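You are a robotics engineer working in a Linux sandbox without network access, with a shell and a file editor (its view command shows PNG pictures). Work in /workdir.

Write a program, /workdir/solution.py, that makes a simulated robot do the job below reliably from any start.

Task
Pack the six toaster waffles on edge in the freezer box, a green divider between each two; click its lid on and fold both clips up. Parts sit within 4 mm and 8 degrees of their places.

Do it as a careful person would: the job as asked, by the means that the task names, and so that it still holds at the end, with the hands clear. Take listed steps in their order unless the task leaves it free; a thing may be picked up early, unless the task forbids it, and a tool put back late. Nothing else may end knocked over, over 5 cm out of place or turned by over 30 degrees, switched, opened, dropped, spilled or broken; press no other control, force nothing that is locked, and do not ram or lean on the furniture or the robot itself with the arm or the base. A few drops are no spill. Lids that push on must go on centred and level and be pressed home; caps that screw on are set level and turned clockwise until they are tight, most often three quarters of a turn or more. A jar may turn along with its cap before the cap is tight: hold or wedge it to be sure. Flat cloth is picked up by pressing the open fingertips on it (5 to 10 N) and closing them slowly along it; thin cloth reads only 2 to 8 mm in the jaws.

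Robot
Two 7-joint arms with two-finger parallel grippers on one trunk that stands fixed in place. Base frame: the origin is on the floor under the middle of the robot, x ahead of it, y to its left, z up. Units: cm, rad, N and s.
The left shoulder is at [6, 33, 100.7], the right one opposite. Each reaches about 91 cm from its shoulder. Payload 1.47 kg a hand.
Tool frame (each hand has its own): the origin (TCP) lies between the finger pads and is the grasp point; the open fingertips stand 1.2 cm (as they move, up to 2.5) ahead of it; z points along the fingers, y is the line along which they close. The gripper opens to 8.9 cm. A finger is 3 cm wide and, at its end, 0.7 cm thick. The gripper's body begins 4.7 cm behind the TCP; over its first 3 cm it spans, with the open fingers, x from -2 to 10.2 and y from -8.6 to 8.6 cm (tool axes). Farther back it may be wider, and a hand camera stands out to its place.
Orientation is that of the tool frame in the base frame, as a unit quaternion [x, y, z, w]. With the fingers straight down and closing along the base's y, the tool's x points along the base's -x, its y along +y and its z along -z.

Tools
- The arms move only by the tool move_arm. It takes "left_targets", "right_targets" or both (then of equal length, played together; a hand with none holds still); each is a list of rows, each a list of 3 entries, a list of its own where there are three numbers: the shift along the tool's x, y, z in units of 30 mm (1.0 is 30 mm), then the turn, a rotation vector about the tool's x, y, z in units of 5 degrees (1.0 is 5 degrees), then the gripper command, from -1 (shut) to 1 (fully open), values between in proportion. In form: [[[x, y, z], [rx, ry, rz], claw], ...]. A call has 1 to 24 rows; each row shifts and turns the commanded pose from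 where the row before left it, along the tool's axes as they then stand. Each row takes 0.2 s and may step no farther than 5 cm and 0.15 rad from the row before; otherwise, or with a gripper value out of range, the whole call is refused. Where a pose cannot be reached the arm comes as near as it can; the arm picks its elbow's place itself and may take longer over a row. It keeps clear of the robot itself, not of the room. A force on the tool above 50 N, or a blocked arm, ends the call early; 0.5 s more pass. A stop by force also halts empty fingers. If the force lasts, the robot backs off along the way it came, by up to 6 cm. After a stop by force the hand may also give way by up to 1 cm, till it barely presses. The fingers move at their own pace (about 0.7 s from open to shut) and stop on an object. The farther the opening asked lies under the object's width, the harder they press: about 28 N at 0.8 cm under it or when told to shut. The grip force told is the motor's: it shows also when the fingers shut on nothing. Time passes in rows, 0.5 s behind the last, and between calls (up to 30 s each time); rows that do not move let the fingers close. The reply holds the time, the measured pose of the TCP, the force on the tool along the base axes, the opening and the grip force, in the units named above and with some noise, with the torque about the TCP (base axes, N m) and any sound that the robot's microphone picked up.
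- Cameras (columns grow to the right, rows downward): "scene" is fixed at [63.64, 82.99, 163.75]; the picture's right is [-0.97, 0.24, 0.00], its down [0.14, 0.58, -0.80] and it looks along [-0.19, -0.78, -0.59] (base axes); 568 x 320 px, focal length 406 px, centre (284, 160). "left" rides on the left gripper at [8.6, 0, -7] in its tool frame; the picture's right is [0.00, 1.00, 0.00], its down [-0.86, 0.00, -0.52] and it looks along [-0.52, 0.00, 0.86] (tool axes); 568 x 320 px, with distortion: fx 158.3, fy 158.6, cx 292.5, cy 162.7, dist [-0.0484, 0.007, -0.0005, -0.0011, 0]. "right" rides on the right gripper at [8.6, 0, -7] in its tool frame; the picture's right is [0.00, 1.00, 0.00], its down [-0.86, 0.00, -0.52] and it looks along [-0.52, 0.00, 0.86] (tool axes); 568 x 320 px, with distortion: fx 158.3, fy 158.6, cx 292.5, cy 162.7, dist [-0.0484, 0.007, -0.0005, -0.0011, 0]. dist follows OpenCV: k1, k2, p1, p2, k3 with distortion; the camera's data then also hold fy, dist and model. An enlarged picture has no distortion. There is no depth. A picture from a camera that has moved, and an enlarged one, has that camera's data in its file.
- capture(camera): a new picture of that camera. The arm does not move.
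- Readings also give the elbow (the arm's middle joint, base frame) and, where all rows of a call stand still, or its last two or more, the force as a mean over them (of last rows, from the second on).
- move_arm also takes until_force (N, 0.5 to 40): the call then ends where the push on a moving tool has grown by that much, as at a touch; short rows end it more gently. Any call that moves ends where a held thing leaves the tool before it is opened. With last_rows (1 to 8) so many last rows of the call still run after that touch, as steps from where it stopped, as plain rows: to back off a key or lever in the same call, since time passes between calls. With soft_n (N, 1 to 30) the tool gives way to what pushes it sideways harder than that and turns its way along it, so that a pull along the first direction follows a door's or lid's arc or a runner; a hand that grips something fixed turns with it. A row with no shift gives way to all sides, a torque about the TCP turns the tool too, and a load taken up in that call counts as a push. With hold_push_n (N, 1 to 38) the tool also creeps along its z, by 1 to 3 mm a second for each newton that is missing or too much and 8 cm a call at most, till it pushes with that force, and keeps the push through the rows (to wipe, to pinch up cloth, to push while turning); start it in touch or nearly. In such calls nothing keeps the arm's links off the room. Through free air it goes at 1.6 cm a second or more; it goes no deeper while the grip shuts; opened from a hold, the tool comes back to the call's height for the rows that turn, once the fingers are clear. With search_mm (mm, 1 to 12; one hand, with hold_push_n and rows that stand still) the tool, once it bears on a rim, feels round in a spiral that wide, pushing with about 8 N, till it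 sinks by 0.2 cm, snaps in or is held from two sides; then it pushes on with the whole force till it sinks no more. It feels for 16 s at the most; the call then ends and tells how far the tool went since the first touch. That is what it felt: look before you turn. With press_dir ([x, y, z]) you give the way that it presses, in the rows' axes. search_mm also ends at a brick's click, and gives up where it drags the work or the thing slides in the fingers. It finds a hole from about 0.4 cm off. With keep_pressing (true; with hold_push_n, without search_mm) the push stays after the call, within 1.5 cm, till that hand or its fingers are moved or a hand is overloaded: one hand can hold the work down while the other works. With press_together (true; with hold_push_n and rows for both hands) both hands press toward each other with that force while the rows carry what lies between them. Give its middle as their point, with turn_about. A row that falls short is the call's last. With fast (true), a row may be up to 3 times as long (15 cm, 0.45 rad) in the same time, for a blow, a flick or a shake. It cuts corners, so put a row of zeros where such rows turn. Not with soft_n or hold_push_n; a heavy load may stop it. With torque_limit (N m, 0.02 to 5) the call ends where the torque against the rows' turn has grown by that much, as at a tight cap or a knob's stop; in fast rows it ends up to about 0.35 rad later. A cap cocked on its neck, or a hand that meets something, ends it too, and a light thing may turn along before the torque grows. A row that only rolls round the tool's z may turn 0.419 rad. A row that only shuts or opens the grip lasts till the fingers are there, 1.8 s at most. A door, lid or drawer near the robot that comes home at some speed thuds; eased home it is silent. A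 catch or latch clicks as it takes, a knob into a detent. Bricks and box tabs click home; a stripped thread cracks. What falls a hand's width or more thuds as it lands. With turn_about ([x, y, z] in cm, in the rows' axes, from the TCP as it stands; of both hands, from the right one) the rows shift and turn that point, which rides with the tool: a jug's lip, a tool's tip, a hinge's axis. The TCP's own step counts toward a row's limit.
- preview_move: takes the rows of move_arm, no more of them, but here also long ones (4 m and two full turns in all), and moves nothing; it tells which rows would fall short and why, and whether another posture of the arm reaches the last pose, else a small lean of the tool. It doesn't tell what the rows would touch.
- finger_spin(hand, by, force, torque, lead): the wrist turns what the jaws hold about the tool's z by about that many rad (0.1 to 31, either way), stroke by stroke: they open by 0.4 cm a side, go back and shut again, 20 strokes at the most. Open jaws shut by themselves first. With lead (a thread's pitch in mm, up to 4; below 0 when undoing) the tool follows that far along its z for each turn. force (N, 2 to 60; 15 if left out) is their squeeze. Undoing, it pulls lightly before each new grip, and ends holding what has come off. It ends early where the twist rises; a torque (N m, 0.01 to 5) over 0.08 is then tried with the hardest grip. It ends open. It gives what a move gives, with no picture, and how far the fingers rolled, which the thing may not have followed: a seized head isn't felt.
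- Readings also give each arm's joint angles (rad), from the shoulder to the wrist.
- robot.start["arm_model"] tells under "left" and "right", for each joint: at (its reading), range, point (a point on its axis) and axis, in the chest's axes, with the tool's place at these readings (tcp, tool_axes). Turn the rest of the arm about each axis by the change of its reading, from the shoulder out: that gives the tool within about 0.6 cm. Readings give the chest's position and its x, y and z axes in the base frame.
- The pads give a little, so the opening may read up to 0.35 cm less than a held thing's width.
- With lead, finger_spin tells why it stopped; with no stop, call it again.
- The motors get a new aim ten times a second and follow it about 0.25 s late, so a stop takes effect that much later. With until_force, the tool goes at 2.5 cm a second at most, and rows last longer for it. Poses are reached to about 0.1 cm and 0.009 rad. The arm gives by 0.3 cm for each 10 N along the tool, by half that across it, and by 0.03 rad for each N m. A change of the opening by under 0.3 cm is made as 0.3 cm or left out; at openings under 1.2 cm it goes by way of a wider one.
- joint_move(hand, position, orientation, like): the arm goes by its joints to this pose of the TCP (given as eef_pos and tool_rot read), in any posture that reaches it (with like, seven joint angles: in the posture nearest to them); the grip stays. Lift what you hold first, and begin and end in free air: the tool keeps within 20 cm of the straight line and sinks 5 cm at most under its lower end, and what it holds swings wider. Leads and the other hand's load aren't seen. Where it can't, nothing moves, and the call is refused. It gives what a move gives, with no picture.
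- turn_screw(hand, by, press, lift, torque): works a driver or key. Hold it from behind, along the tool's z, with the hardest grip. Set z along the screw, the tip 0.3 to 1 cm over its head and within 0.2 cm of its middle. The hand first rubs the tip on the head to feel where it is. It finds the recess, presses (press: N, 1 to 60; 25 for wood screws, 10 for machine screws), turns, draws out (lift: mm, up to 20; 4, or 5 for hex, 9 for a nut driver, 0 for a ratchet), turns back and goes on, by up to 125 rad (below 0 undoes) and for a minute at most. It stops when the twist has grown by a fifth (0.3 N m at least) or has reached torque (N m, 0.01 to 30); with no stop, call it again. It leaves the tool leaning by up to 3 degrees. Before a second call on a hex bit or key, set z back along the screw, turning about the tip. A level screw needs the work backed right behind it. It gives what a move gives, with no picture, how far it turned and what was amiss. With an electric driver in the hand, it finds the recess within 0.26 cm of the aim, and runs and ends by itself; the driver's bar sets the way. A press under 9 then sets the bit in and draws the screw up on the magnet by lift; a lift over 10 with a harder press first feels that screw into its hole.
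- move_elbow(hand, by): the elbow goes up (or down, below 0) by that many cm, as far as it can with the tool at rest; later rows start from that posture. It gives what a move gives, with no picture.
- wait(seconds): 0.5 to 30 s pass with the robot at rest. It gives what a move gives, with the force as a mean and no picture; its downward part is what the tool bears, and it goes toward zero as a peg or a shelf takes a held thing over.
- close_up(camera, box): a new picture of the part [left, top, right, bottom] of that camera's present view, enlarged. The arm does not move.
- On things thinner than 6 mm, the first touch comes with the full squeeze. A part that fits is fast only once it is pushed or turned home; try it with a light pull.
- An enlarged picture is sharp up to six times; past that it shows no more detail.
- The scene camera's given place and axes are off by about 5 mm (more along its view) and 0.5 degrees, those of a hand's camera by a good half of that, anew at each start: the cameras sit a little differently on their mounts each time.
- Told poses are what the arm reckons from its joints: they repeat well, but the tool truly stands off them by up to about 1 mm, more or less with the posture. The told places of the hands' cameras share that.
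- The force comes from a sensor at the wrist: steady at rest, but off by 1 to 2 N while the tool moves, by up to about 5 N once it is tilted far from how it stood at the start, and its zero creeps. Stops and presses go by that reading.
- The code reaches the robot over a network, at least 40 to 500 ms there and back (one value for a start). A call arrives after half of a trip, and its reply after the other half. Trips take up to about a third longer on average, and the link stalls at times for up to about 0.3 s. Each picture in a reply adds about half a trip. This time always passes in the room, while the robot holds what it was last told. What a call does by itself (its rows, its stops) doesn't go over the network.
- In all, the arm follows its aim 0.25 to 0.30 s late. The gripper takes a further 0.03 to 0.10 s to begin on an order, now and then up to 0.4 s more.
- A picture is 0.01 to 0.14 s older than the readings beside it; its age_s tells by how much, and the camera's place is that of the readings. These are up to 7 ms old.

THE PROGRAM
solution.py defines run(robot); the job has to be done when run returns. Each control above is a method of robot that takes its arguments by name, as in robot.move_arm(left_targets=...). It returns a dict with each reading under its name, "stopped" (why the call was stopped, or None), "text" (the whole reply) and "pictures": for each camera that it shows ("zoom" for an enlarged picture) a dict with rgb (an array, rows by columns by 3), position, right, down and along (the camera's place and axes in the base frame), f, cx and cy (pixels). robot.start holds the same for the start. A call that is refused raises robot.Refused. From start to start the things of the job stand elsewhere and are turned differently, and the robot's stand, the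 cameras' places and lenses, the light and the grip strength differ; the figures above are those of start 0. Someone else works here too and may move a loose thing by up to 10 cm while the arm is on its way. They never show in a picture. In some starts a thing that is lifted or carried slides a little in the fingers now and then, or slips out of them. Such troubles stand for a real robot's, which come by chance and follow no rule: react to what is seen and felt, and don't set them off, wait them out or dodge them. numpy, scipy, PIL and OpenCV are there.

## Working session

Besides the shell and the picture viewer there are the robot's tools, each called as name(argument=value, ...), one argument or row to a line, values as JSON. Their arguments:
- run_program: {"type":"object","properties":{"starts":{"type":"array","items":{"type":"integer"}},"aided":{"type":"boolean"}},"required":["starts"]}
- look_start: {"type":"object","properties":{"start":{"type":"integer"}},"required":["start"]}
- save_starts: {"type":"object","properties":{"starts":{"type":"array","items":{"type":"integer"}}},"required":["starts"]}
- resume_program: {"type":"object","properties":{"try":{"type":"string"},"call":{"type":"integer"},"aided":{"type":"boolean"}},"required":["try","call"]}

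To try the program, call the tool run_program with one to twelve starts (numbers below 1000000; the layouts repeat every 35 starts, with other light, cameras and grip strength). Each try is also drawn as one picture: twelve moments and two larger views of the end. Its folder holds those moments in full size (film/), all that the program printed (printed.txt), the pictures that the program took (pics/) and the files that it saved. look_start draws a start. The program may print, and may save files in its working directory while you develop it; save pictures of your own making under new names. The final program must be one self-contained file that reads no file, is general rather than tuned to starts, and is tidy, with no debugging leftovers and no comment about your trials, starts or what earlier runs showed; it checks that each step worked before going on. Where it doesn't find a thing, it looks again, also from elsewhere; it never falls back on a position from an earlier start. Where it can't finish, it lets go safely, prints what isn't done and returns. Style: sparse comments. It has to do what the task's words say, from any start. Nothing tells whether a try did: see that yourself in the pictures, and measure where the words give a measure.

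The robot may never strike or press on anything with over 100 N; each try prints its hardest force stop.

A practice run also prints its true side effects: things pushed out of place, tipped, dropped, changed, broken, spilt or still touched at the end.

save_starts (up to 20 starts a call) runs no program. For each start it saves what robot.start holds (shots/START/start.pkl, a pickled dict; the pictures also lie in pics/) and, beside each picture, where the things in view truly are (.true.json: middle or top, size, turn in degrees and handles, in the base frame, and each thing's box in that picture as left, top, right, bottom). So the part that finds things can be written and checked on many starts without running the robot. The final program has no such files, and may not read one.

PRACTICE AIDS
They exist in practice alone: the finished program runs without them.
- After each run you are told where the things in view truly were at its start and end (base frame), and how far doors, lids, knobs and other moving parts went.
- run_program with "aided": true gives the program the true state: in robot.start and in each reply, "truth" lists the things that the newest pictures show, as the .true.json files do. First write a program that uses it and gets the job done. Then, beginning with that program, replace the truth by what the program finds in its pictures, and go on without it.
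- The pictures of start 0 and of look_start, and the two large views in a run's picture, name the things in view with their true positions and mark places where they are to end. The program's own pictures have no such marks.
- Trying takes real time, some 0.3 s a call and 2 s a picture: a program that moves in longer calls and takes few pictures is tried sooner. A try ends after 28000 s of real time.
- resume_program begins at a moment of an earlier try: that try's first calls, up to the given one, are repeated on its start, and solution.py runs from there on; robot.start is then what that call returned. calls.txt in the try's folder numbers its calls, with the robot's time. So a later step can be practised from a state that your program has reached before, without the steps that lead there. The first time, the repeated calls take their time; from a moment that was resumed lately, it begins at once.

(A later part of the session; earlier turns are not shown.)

View /workdir/v/scenes0.jpg

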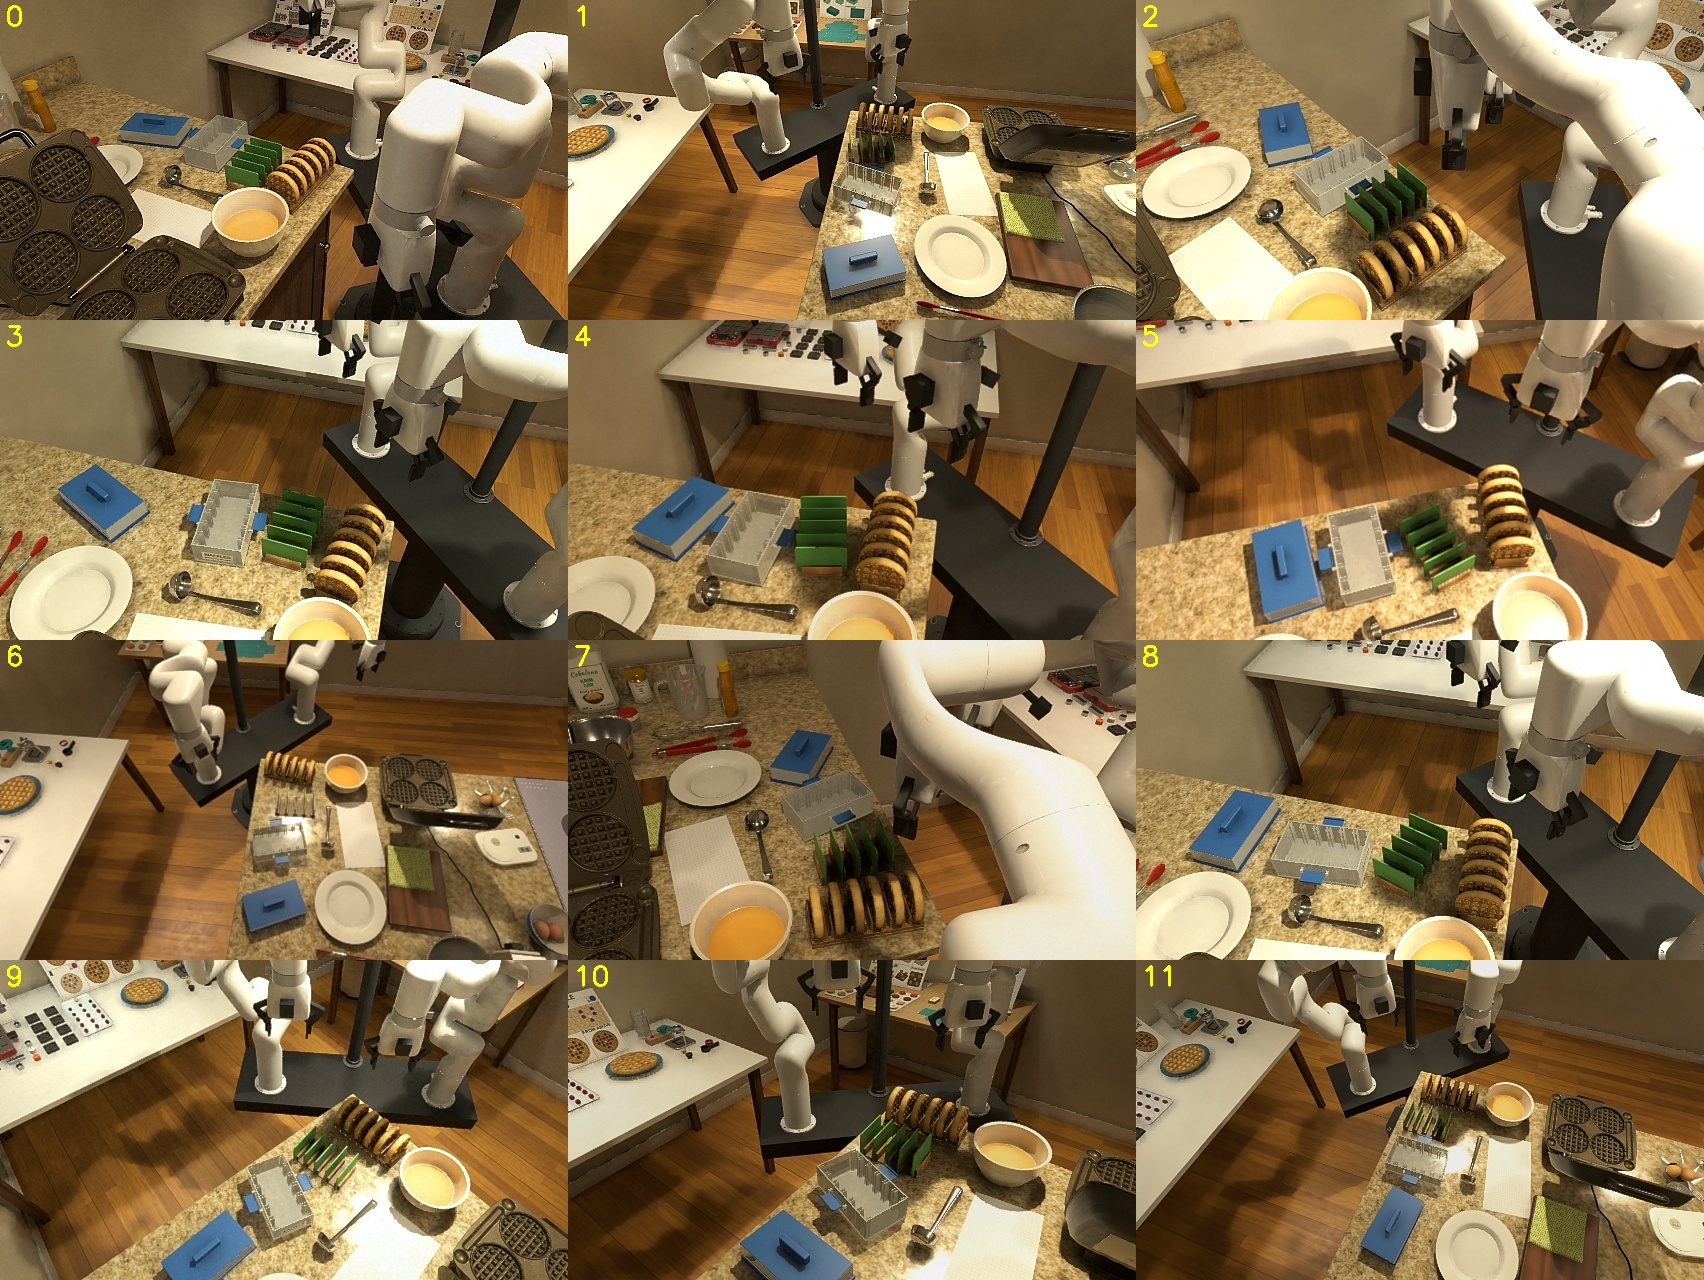

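View /workdir/v/scenes2.jpg

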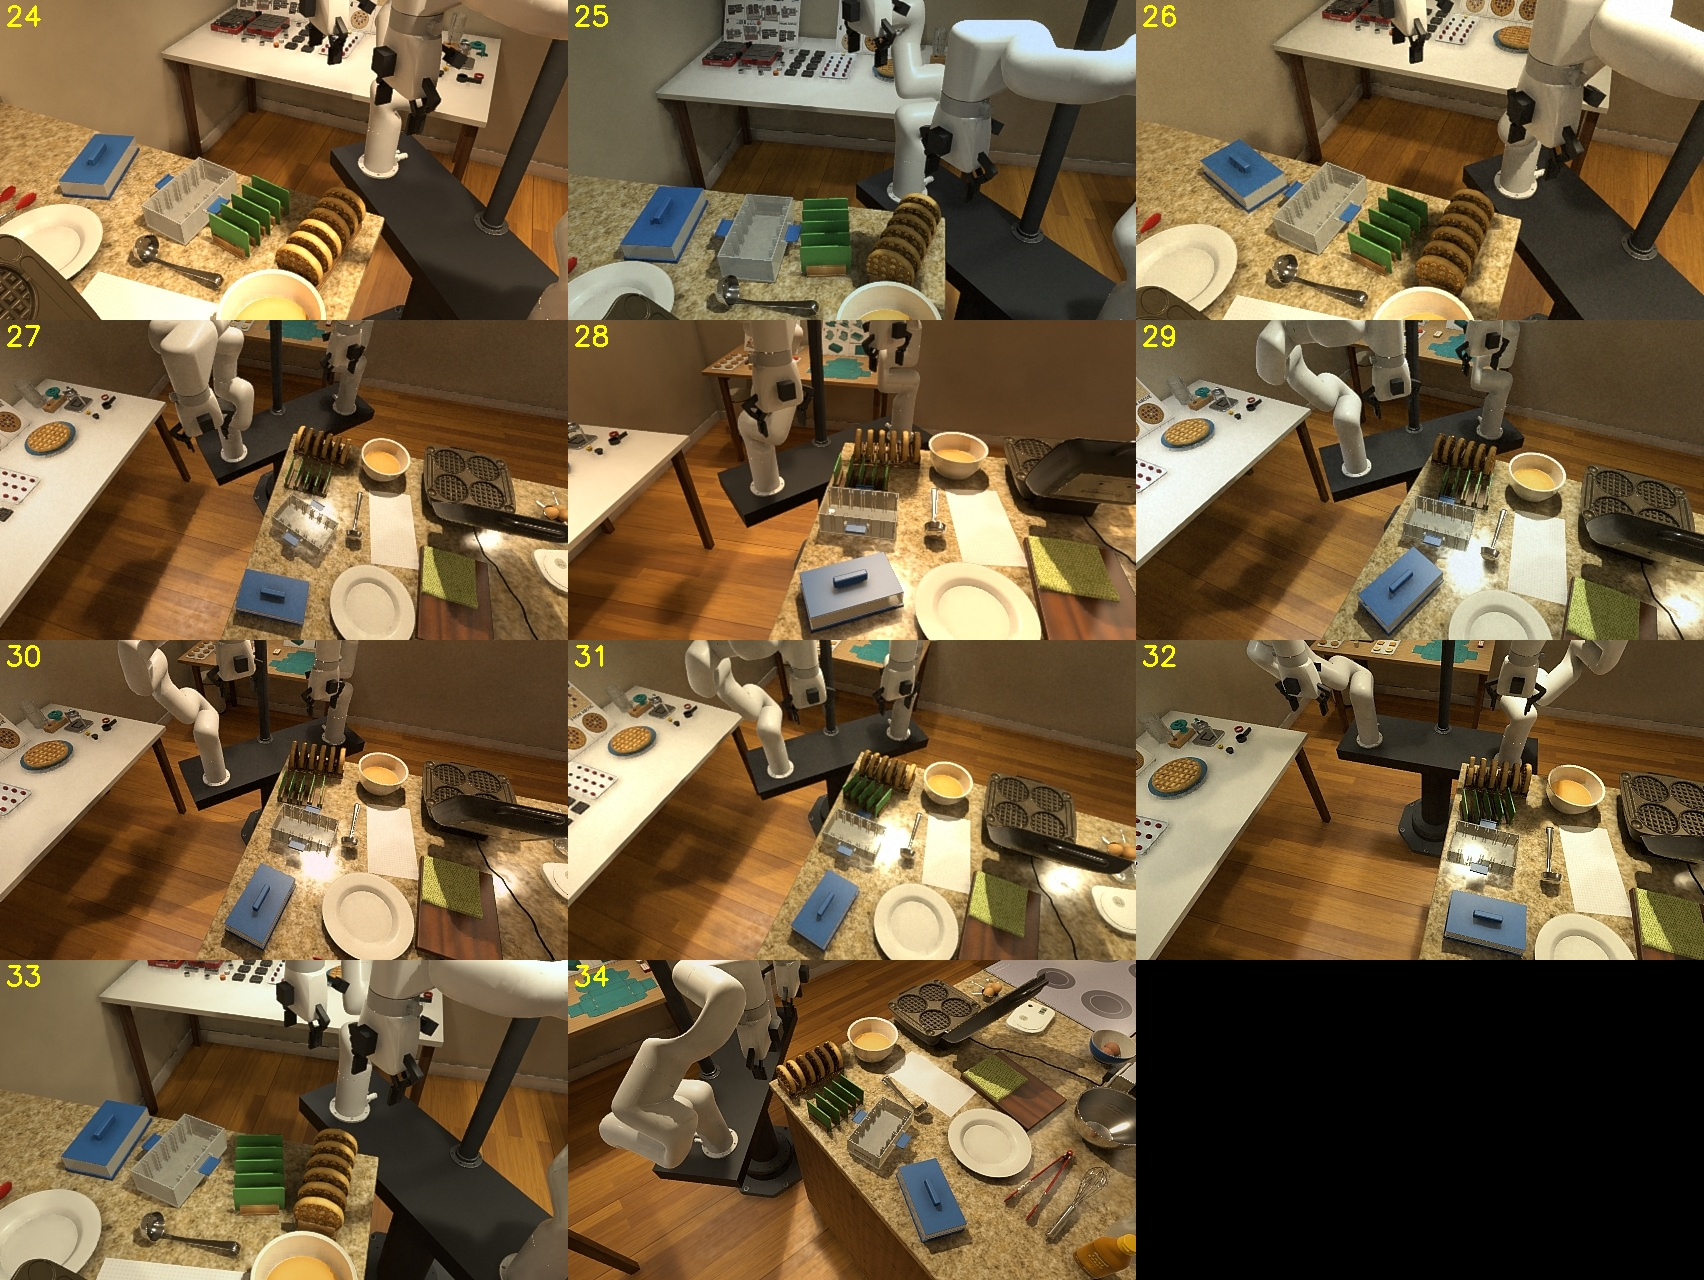

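```bash
cd /workdir; mkdir -p dev; cat > dev/base.py <<'E'
import numpy as np, cv2, pickle
from scipy.spatial.transform import Rotation as Rot

def down(yaw):
    """Tool frame, fingers down, camera side (tool x) along the heading yaw."""
    c, s = np.cos(yaw), np.sin(yaw)
    return np.array([[c, s, 0], [s, -c, 0], [0, 0, -1.0]])

class Arm:
    def __init__(s, robot, hand):
        s.r, s.h = robot, hand
        s.take(robot.start); s.sync(); s.g = s.opening
    def take(s, rep):
        s.rep = rep
        s.p = np.array(rep[s.h+'_eef_pos']); s.R = Rot.from_quat(rep[s.h+'_tool_rot']).as_matrix()
        s.f = np.array(rep[s.h+'_force']); s.opening = rep[s.h+'_opening']; s.q = np.array(rep[s.h+'_joint angles'])
    def sync(s):
        s.cp, s.cR = s.p.copy(), s.R.copy()
    def go(s, p=None, R=None, g=None, step=4.0, n=1, **kw):
        p = s.cp if p is None else np.array(p, float); R = s.cR if R is None else R
        if g is not None: s.g = g
        rv = Rot.from_matrix(s.cR.T @ R).as_rotvec()
        n = max(n, int(np.ceil(np.linalg.norm(p-s.cp)/step)), int(np.ceil(np.linalg.norm(rv)/0.14)))
        rows = []; Rc = s.cR; d = (p-s.cp)/n
        for i in range(n):
            rows.append([(Rc.T@d/3).tolist(), (rv/n/np.radians(5)).tolist(), float(np.clip(s.g/8.9*2-1,-1,1))])
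            Rc = Rc @ Rot.from_rotvec(rv/n).as_matrix()
        for i in range(0, n, 24):
            rep = s.r.move_arm(**{s.h+'_targets': rows[i:i+24]}, **kw)
            s.take(rep)
            if rep['stopped']: break
        if rep['stopped']: s.sync(); print('STOP', rep['stopped'])
        else: s.cp, s.cR = p, R
        print('go', np.round(p,2), 'err', np.round(s.p-p,2), np.round(np.degrees(Rot.from_matrix(R.T@s.R).as_rotvec()),2), 'F', s.f, 'o', s.opening, 't', rep['time_s'], list(rep['pictures']))
        return rep
E
cat dev/base.py > solution.py; cat >> solution.py <<'E'

def run(robot):
    T = robot.start['truth']; print(T)
    th = T['things'] if isinstance(T, dict) else T
    pics = {}
    for t in th:
        if t['name'] in ('freezer box','freezer box lid','divider holder','toast rack'):
            c = robot.start['pictures']['scene']; d = np.array(t['centre'])-c['position']
            u = c['cx']+c['f']*d@c['right']/(d@c['along']); v = c['cy']+c['f']*d@c['down']/(d@c['along'])
            rep = robot.close_up(camera='scene', box=[int(max(0,u-80)), int(max(0,v-55)), int(min(568,u+80)), int(min(320,v+55))])
            print(rep['text']); pics[t['name']] = rep['pictures']
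            print({k:(v if k!='rgb' else v.shape) for k,v in rep['pictures']['zoom'].items()})
    L = Arm(robot, 'left'); L.go([30, 40, 125])
    A = Arm(robot, 'right')
    seen=set()
    for t in th:
        if t['name'] in ('freezer box','freezer box lid','divider holder','toast rack') and t['name'] not in seen:
            seen.add(t['name'])
            yaw = np.radians(t['yaw'])
            if np.cos(yaw-np.radians(150)) < 0: yaw += np.pi
            A.go([A.cp[0],A.cp[1],115])
            rep = A.go([t['centre'][0], t['centre'][1], 106], down(yaw))
            print(rep['text'])
            rep = robot.capture(camera='right'); pics[t['name']+'_h'] = rep['pictures']
            rep = robot.close_up(camera='right', box=[170, 20, 410, 200]); pics[t['name']+'_hz'] = rep['pictures']
            print({k:(v if k!='rgb' else v.shape) for k,v in rep['pictures']['zoom'].items()})
    pickle.dump(pics, open('pics.pkl','wb'))
E
```

```text
(no output)
```

run_program(
  starts=[4],
  aided=true,
)

```text
start 4: the program ran to its end; ended at 22 s after 21 calls; force stops 0; side effects: none; picture: runs/003_start4/film.png
truly, at the start (base frame, cm): freezer box middle [57.7, -21.5, 94.3], turned -47.0 degrees; divider middle [41.4, -19.8, 95.3], turned -32.0 degrees; divider middle [43.3, -16.7, 95.3], turned -32.0 degrees; divider middle [45.2, -13.6, 95.3], turned -32.0 degrees; divider middle [47.1, -10.6, 95.3], turned -32.0 degrees; divider middle [49.0, -7.5, 95.3], turned -32.0 degrees; toaster waffle middle [29.0, -10.0, 96.7], turned -45.0 degrees; toaster waffle middle [31.6, -7.3, 96.7], turned -45.0 degrees; toaster waffle middle [34.2, -4.7, 96.7], turned -45.0 degrees; toaster waffle middle [36.9, -2.1, 96.7], turned -45.0 degrees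; toaster waffle middle [39.5, 0.5, 96.7], turned -45.0 degrees; toaster waffle middle [42.1, 3.1, 96.7], turned -45.0 degrees; freezer box lid middle [68.3, -36.2, 94.5], turned -59.0 degrees; toast rack middle [35.5, -3.4, 93.2], turned -45.0 degrees; divider holder middle [45.2, -13.6, 92.4], turned -32.0 degrees; left box clip middle [52.4, -15.7, 95.9], turned to 90.0 degrees (shut 0.0, open 90.0)
truly, at the end (base frame, cm): freezer box middle [57.7, -21.5, 94.3], turned -47.0 degrees; divider middle [41.4, -19.8, 95.3], turned -32.0 degrees; divider middle [43.3, -16.7, 95.3], turned -32.0 degrees; divider middle [45.2, -13.6, 95.3], turned -32.0 degrees; divider middle [47.1, -10.6, 95.3], turned -32.0 degrees; divider middle [49.0, -7.5, 95.3], turned -32.0 degrees; toaster waffle middle [29.0, -10.0, 96.8], turned -45.0 degrees; toaster waffle middle [31.7, -7.4, 96.8], turned -45.0 degrees; toaster waffle middle [34.2, -4.7, 96.8], turned -45.0 degrees; toaster waffle middle [36.8, -2.1, 96.8], turned -45.0 degrees; toaster waffle middle [39.4, 0.4, 96.8], turned -45.0 degrees; toaster waffle middle [42.1, 3.1, 96.8], turned -45.0 degrees; freezer box lid middle [68.3, -36.2, 94.5], turned -59.0 degrees; left box clip middle [52.4, -15.7, 95.9], turned to 90.0 degrees (shut 0.0, open 90.0); divider holder middle [45.2, -13.6, 92.4], turned -32.0 degrees; toast rack middle [35.5, -3.4, 93.2], turned -45.0 degrees
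truly, parts that move: left box clip turns from 0 (shut) to 90 (open) degrees: 90 at the start, 90 to 90 on the way, 90 at the end; right box clip turns from 0 (shut) to 90 (open) degrees: 90 at the start, 90 to 90 on the way, 90 at the end
4.3, 'age_s': 0.073, 'rgb': (319, 568, 3)}
go [ 68.3 -36.2 115. ] err [-0.11  0.13 -3.97] [-0.21 -0.14 -0.02] F [-0.1  0.   0.3] o 8.87 t 13.6 []
go [ 35.5  -3.4 106. ] err [-0.12  0.18 -3.61] [-1.02 -0.07  0.18] F [ 1.1 -0.4  5.9] o 9.01 t 16.9 []
time_s: 16.9
left_eef_pos: [30.0, 39.96, 125.01]
left_tool_rot: [0.001, 1.0, 0.0, 0.001]
left_force: [0.0, 0.1, 0.4]
left_torque: [-0.03, -0.01, 0.01]
left_opening: 8.87
left_grip_force: 0.0
left_joint angles: [0.843, -0.719, -0.48, 1.658, -0.363, 2.112, -2.868]
left_elbow: [-2.7, 46.41, 125.8]
right_eef_pos: [35.38, -3.22, 102.39]
right_tool_rot: [0.384, 0.923, 0.008, 0.004]
right_force: [1.1, -0.4, 5.9]
right_torque: [0.16, -0.25, -0.07]
right_opening: 9.01
right_grip_force: 1.4
right_joint angles: [1.147, -0.229, -0.321, 2.108, -0.079, 1.234, -1.494]
right_elbow: [6.79, -35.29, 130.39]
right joints allow a turn about the tool's z of: [4.538, -1.571]
chest position: [-0.01, -0.03, 100.71]
chest axes: [[1.0, 0.0, 0.0001], [0.0, 1.0, 0.0001], [-0.0001, -0.0001, 1.0]]
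{'position': array([ 29.07,   2.89, 109.24]), 'right': array([0.7088, 0.7054, 0.0058]), 'down': array([ 0.6013, -0.6085,  0.5179]), 'along': array([ 0.3689, -0.3636, -0.8554]), 'f': 266.4, 'cx': 287.6, 'cy': 254.3, 'age_s': 0.079, 'rgb': (319, 568, 3)}
go [ 35.5  -3.4 115. ] err [-0.11  0.03 -4.22] [-0.11  0.04  0.18] F [-0.3 -0.1  0. ] o 8.87 t 19.4 []
go [ 45.2 -13.6 106. ] err [-0.05 -0.03 -4.19] [ 0.11 -0.03 -0.06] F [-0.2 -0.2 -0.5] o 8.87 t 21.1 []
time_s: 21.1
left_eef_pos: [30.01, 39.98, 125.0]
left_tool_rot: [0.001, 1.0, 0.0, 0.001]
left_force: [0.0, 0.2, 0.1]
left_torque: [-0.03, 0.0, 0.0]
left_opening: 8.87
left_grip_force: 0.1
left_joint angles: [0.843, -0.719, -0.48, 1.658, -0.363, 2.112, -2.868]
left_elbow: [-2.7, 46.41, 125.8]
right_eef_pos: [45.15, -13.63, 101.81]
right_tool_rot: [0.275, 0.961, -0.001, 0.0]
right_force: [-0.2, -0.2, -0.5]
right_torque: [0.02, -0.04, 0.0]
right_opening: 8.87
right_grip_force: 0.1
right_joint angles: [1.012, -0.159, -0.517, 2.042, -0.084, 1.241, -2.056]
right_elbow: [8.09, -34.5, 130.39]
right joints allow a turn about the tool's z of: [5.061, -1.047]
chest position: [0.0, -0.02, 100.71]
chest axes: [[1.0, 0.0, 0.0], [0.0, 1.0, 0.0], [0.0, 0.0, 1.0]]
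{'position': array([ 37.71,  -9.01, 108.91]), 'right': array([ 0.5304,  0.8478, -0.0013]), 'down': array([ 0.7251, -0.4529,  0.5187]), 'along': array([ 0.4393, -0.2761, -0.8549]), 'f': 266.4, 'cx': 287.6, 'cy': 254.3, 'age_s': 0.086, 'rgb': (319, 568, 3)}
```

```bash
cd /workdir; ls runs runs/*/ runs/*/pics; cat runs/003_start4/calls.txt; grep -n "^go\|STOP" runs/003_start4/printed.txt; head -c 3500 runs/003_start4/printed.txt
```

```text
runs:
003_start4

runs/003_start4/:
calls.txt
film
film.png
pics
pics.pkl
printed.txt
solution.py

runs/003_start4/pics:
000_left.json
000_left.png
000_right.json
000_right.png
000_scene.json
000_scene.png
001_zoom.json
001_zoom.png
002_zoom.json
002_zoom.png
003_zoom.json
003_zoom.png
004_zoom.json
004_zoom.png
009_right.json
009_right.png
010_zoom.json
010_zoom.png
013_right.json
013_right.png
014_zoom.json
014_zoom.png
018_right.json
018_right.png
019_zoom.json
019_zoom.png
023_right.json
023_right.png
024_zoom.json
024_zoom.png
1 0.1 s close_up
2 0.3 s close_up
3 0.5 s close_up
4 0.7 s close_up
5 3.5 s move_arm
6 4.5 s move_arm
7 7.4 s move_arm
8 7.5 s capture
9 7.8 s close_up
10 9.1 s move_arm
11 11.7 s move_arm
12 11.9 s capture
13 12.1 s close_up
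14 13.6 s move_arm
15 16.9 s move_arm
16 17.1 s capture
17 17.3 s close_up
18 19.4 s move_arm
19 21.1 s move_arm
20 21.2 s capture
21 21.4 s close_up
10:go [ 30.  40. 125.] err [ 0.02 -0.05 -0.03] [0.11 0.   0.11] F [-0.2 -0.5  0.1] o 8.87 t 3.5 []
11:go [ 31.36 -23.45 115.  ] err [ 0.    0.   -0.02] [0. 0. 0.] F [-0.1 -0.1  0.1] o 8.87 t 4.5 []
12:go [ 57.7 -21.5 106. ] err [-0.07  0.02  0.08] [0.15 0.06 0.13] F [ 0.1 -0.1 -0.1] o 8.87 t 7.4 []
34:go [ 57.7 -21.5 115. ] err [-0.07  0.    0.01] [0.15 0.06 0.13] F [ 0.3  0.5 -0.2] o 8.87 t 9.1 []
35:go [ 68.3 -36.2 106. ] err [0.   0.05 0.13] [ 0.14 -0.21 -0.08] F [ 0.1  0.1 -0.2] o 8.87 t 11.7 []
57:go [ 68.3 -36.2 115. ] err [-0.11  0.13 -3.97] [-0.21 -0.14 -0.02] F [-0.1  0.   0.3] o 8.87 t 13.6 []
58:go [ 35.5  -3.4 106. ] err [-0.12  0.18 -3.61] [-1.02 -0.07  0.18] F [ 1.1 -0.4  5.9] o 9.01 t 16.9 []
80:go [ 35.5  -3.4 115. ] err [-0.11  0.03 -4.22] [-0.11  0.04  0.18] F [-0.3 -0.1  0. ] o 8.87 t 19.4 []
81:go [ 45.2 -13.6 106. ] err [-0.05 -0.03 -4.19] [ 0.11 -0.03 -0.06] F [-0.2 -0.2 -0.5] o 8.87 t 21.1 []
[{'name': 'freezer box', 'centre': [57.7, -21.5, 94.3], 'size': [11.0, 19.2, 6.6], 'yaw': -47.0, 'tilt': 0, 'foot_top_z': [91.0, 97.6]}, {'name': 'divider', 'centre': [41.4, -19.8, 95.3], 'size': [10.2, 0.3, 7.4], 'yaw': -32.0, 'tilt': 0, 'foot_top_z': [91.6, 99.0]}, {'name': 'divider', 'centre': [43.3, -16.7, 95.3], 'size': [10.2, 0.3, 7.4], 'yaw': -32.0, 'tilt': 0, 'foot_top_z': [91.6, 99.0]}, {'name': 'divider', 'centre': [45.2, -13.6, 95.3], 'size': [10.2, 0.3, 7.4], 'yaw': -32.0, 'tilt': 0, 'foot_top_z': [91.6, 99.0]}, {'name': 'divider', 'centre': [47.1, -10.6, 95.3], 'size': [10.2, 0.3, 7.4], 'yaw': -32.0, 'tilt': 0, 'foot_top_z': [91.6, 99.0]}, {'name': 'divider', 'centre': [49.0, -7.5, 95.3], 'size': [10.2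, 0.3, 7.4], 'yaw': -32.0, 'tilt': 0, 'foot_top_z': [91.6, 99.0]}, {'name': 'toaster waffle', 'centre': [29.0, -10.0, 96.7], 'size': [9.9, 9.9, 1.7], 'yaw': -45.0, 'tilt': 90, 'foot_top_z': [91.8, 101.7]}, {'name': 'toaster waffle', 'centre': [31.6, -7.3, 96.7], 'size': [9.9, 9.9, 1.7], 'yaw': -45.0, 'tilt': 90, 'foot_top_z': [91.8, 101.7]}, {'name': 'toaster waffle', 'centre': [34.2, -4.7, 96.7], 'size': [9.9, 9.9, 1.7], 'yaw': -45.0, 'tilt': 90, 'foot_top_z': [91.8, 101.7]}, {'name': 'toaster waffle', 'centre': [36.9, -2.1, 96.7], 'size': [9.9, 9.9, 1.7], 'yaw': -45.0, 'tilt': 90, 'foot_top_z': [91.8, 101.7]}, {'name': 'toaster waffle', 'centre': [39.5, 0.5, 96.7], 'size': [9.9, 9.9, 1.7], 'yaw': -45.0, 'tilt': 90, 'foot_top_z': [91.8, 101.7]}, {'name': 'toaster waffle', 'centre': [42.1, 3.1, 96.7], 'size': [9.9, 9.9, 1.7], 'yaw': -45.0, 'tilt': 90, 'foot_top_z': [91.8, 101.7]}, {'name': 'freezer box lid', 'centre': [68.3, -36.2, 94.5], 'size': [11.6, 19.8, 7.1], 'yaw': -59.0, 'tilt': 0, 'foot_top_z': [91.0, 98.1]}, {'name': 'toast rack', 'centre': [35.5, -3.4, 93.2], 'size': [8.4, 21.8, 4.5], 'yaw': -45.0, 'tilt': 0, 'foot_top_z': [91.0, 95.5]}, {'name': 'divider holder', 'centre': [45.2, -13.6, 92.4], 'size': [8.0, 16.4, 2.8], 'yaw': -32.0, 'tilt': 0, 'foot_top_z': [91.0, 93.8]}, {'name': 'left box clip', 'centre': [52.4, -15.7, 95.9], 'moves': 'turns', 'axis': [-0.74, -0.68, 0.0], 'pivot': [53.5, -16.9, 95.8], 'now': 90.0, 'shut_open': [0.0, 90.0]}]
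2.91 times; it has an f, cx and cy of its own
{'position': array([ 74.2,  43.3, 165.8]), 'right': array([-0.8463,  0.5327,  0.    ]), 'down': array([ 0.3507,  0.5571, -0.7528]), 'along': array([-0.401 , -0.6371, -0.6583]), 'f': 1278.8, 'cx': 563.3, 'cy': 0.0, 'age_s': 0.082, 'rgb': (320, 568, 3)}
2.91 times; it has an f, cx and cy of its own
{'position': array([ 74.2,  43.3, 165.8]), 'right': array([-0.8463,  0.5327,  0.    ]), 'down': array([ 0.3507,  0.5571, -0.7528]), 'along': array([-0.401 , -0.6371, -0.6583]), 'f': 1278.8, 'cx': 764.0, 'cy': 66.9, 'age_s': 0.067, 'rgb': (320, 568, 3)}
2.91 times; it has an f, cx and cy of its own
{'position': array([ 74.2,  43.3, 165.8]), 'right': array([-0.8463,  0.5327,  0.    ]), 'down': array([ 0.3507,  0.5571, -0.7528]), 'along': array([-0.401 , -0.6371, -0.6583]), 'f': 1278.8, 'cx': 176.4, 'cy': -46.5, 'age_s': 0.077, 'rgb': (320, 568, 3)}
2.91 times; it has an f, cx and cy of its own
{'position': array([ 74.2,  43.3, 165.8]), 'right': array([-0.8463,  0.5327,  0.    ]), 'down': array([ 0.3507,  0.5571, -0.7528]), 'along': array([-0.401 , -0.6371, -0.6583]), 'f': 1278.8, 'cx': 362.5, 'cy': -17.5, 'age_s': 0.086, 'rgb': (320, 568, 3)}
go [ 30.  40. 125.] err [ 0.02 -0.05 -0.03] [0.11 0.   0.11] F [-0.2 -0.5  0.1] o 8.87 t 3.5 []
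go [
```

View /workdir/runs/003_start4/film.png

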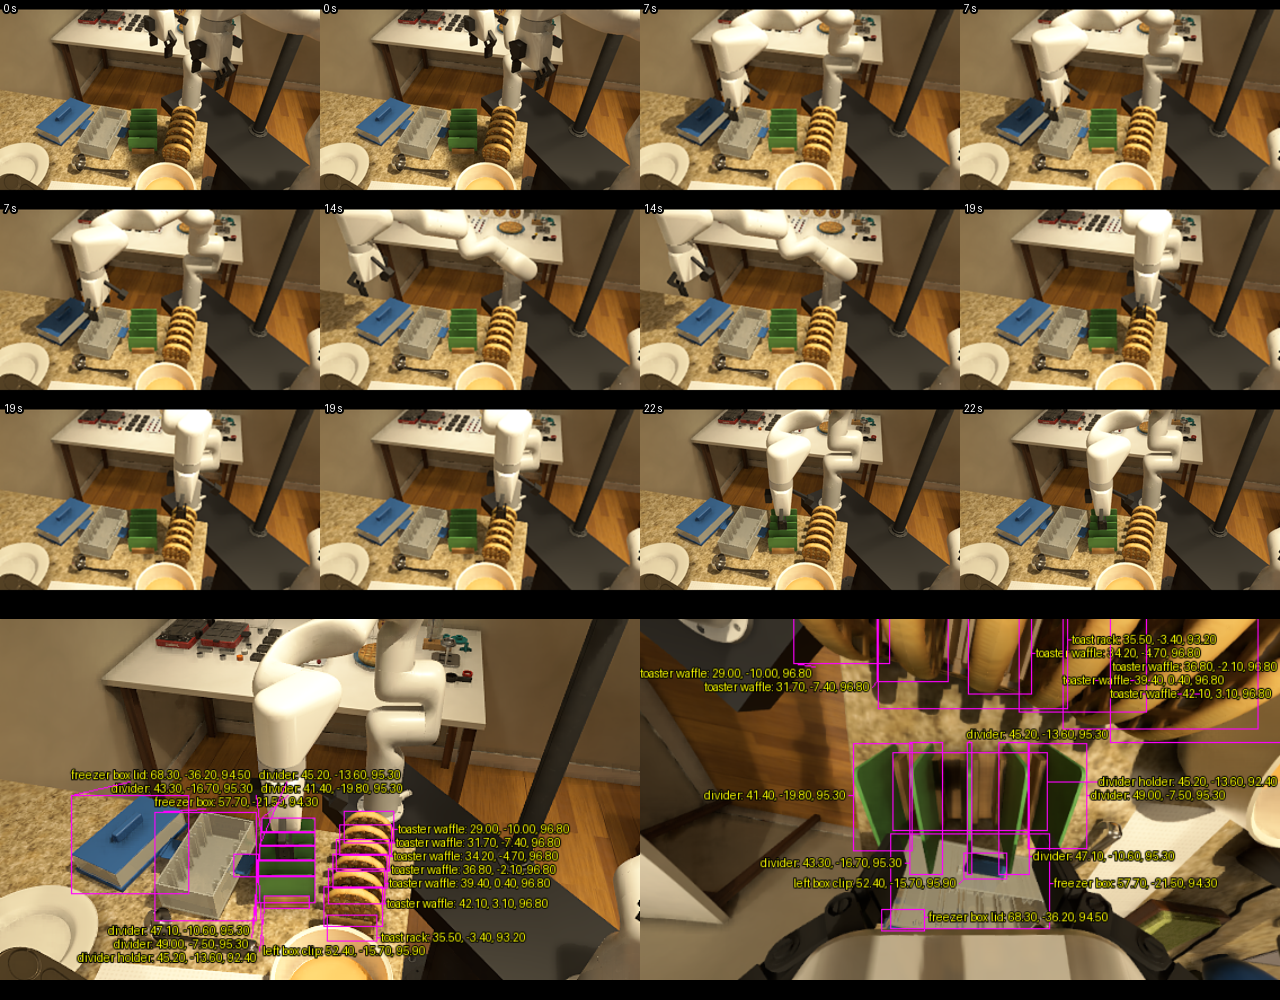

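```bash
cd /workdir; sed -n 35,57p runs/003_start4/printed.txt; cat > dev/mont.py <<'E'
import sys,cv2,numpy as np
out=sys.argv[1]; cols=int(sys.argv[2]); sc=float(sys.argv[3]); fs=sys.argv[4:]
ims=[]
for f in fs:
    im=cv2.imread(f); im=cv2.resize(im,None,fx=sc,fy=sc,interpolation=cv2.INTER_CUBIC if sc>1 else cv2.INTER_AREA)
    cv2.putText(im,'/'.join(f.replace('pics/','').split('/')[-2:]),(3,14),0,0.45,(0,255,255),1); ims.append(im)
H=max(i.shape[0] for i in ims);W=max(i.shape[1] for i in ims)
ims=[np.pad(i,((0,H-i.shape[0]),(0,W-i.shape[1]),(0,0))) for i in ims]
while len(ims)%cols: ims.append(ims[0]*0)
cv2.imwrite(out,np.vstack([np.hstack(ims[i:i+cols]) for i in range(0,len(ims),cols)]))
E
python3 dev/mont.py v/a.jpg 2 1.5 runs/003_start4/pics/00[1-4]_zoom.png; python3 dev/mont.py v/b.jpg 2 1.5 runs/003_start4/pics/009*.png runs/003_start4/pics/0[12]*.png
```

```text
go [ 68.3 -36.2 106. ] err [0.   0.05 0.13] [ 0.14 -0.21 -0.08] F [ 0.1  0.1 -0.2] o 8.87 t 11.7 []
time_s: 11.7
left_eef_pos: [30.01, 39.98, 125.01]
left_tool_rot: [0.001, 1.0, 0.0, 0.001]
left_force: [-0.1, 0.3, 0.1]
left_torque: [-0.05, -0.01, 0.0]
left_opening: 8.87
left_grip_force: 0.0
left_joint angles: [0.843, -0.719, -0.48, 1.658, -0.363, 2.112, -2.868]
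left_elbow: [-2.7, 46.41, 125.8]
right_eef_pos: [68.3, -36.15, 106.13]
right_tool_rot: [0.492, 0.871, -0.002, 0.001]
right_force: [0.1, 0.1, -0.2]
right_torque: [-0.01, 0.01, 0.0]
right_opening: 8.87
right_grip_force: 0.0
right_joint angles: [0.368, 0.716, -0.838, 0.925, 0.508, 1.674, -2.384]
right_elbow: [27.8, -28.81, 120.49]
right joints allow a turn about the tool's z of: [5.585, -0.698]
chest position: [0.0, -0.02, 100.71]
chest axes: [[1.0, 0.0, 0.0], [0.0, 1.0, 0.0], [0.0, 0.0, 1.0]]
{'position': array([ 63.77, -28.7 , 113.2 ]), 'right': array([ 0.8567,  0.5157, -0.0022]), 'down': array([ 0.4413, -0.7307,  0.5209]), 'along': array([ 0.267 , -0.4473, -0.8536]), 'f': 266.4, 'cx': 287.6, 'cy': 254.3, 'age_s': 0.073, 'rgb': (319, 568, 3)}
go [ 68.3 -36.2 115. ] err [-0.11  0.13 -3.97] [-0.21 -0.14 -0.02] F [-0.1  0.   0.3] o 8.87 t 13.6 []
```

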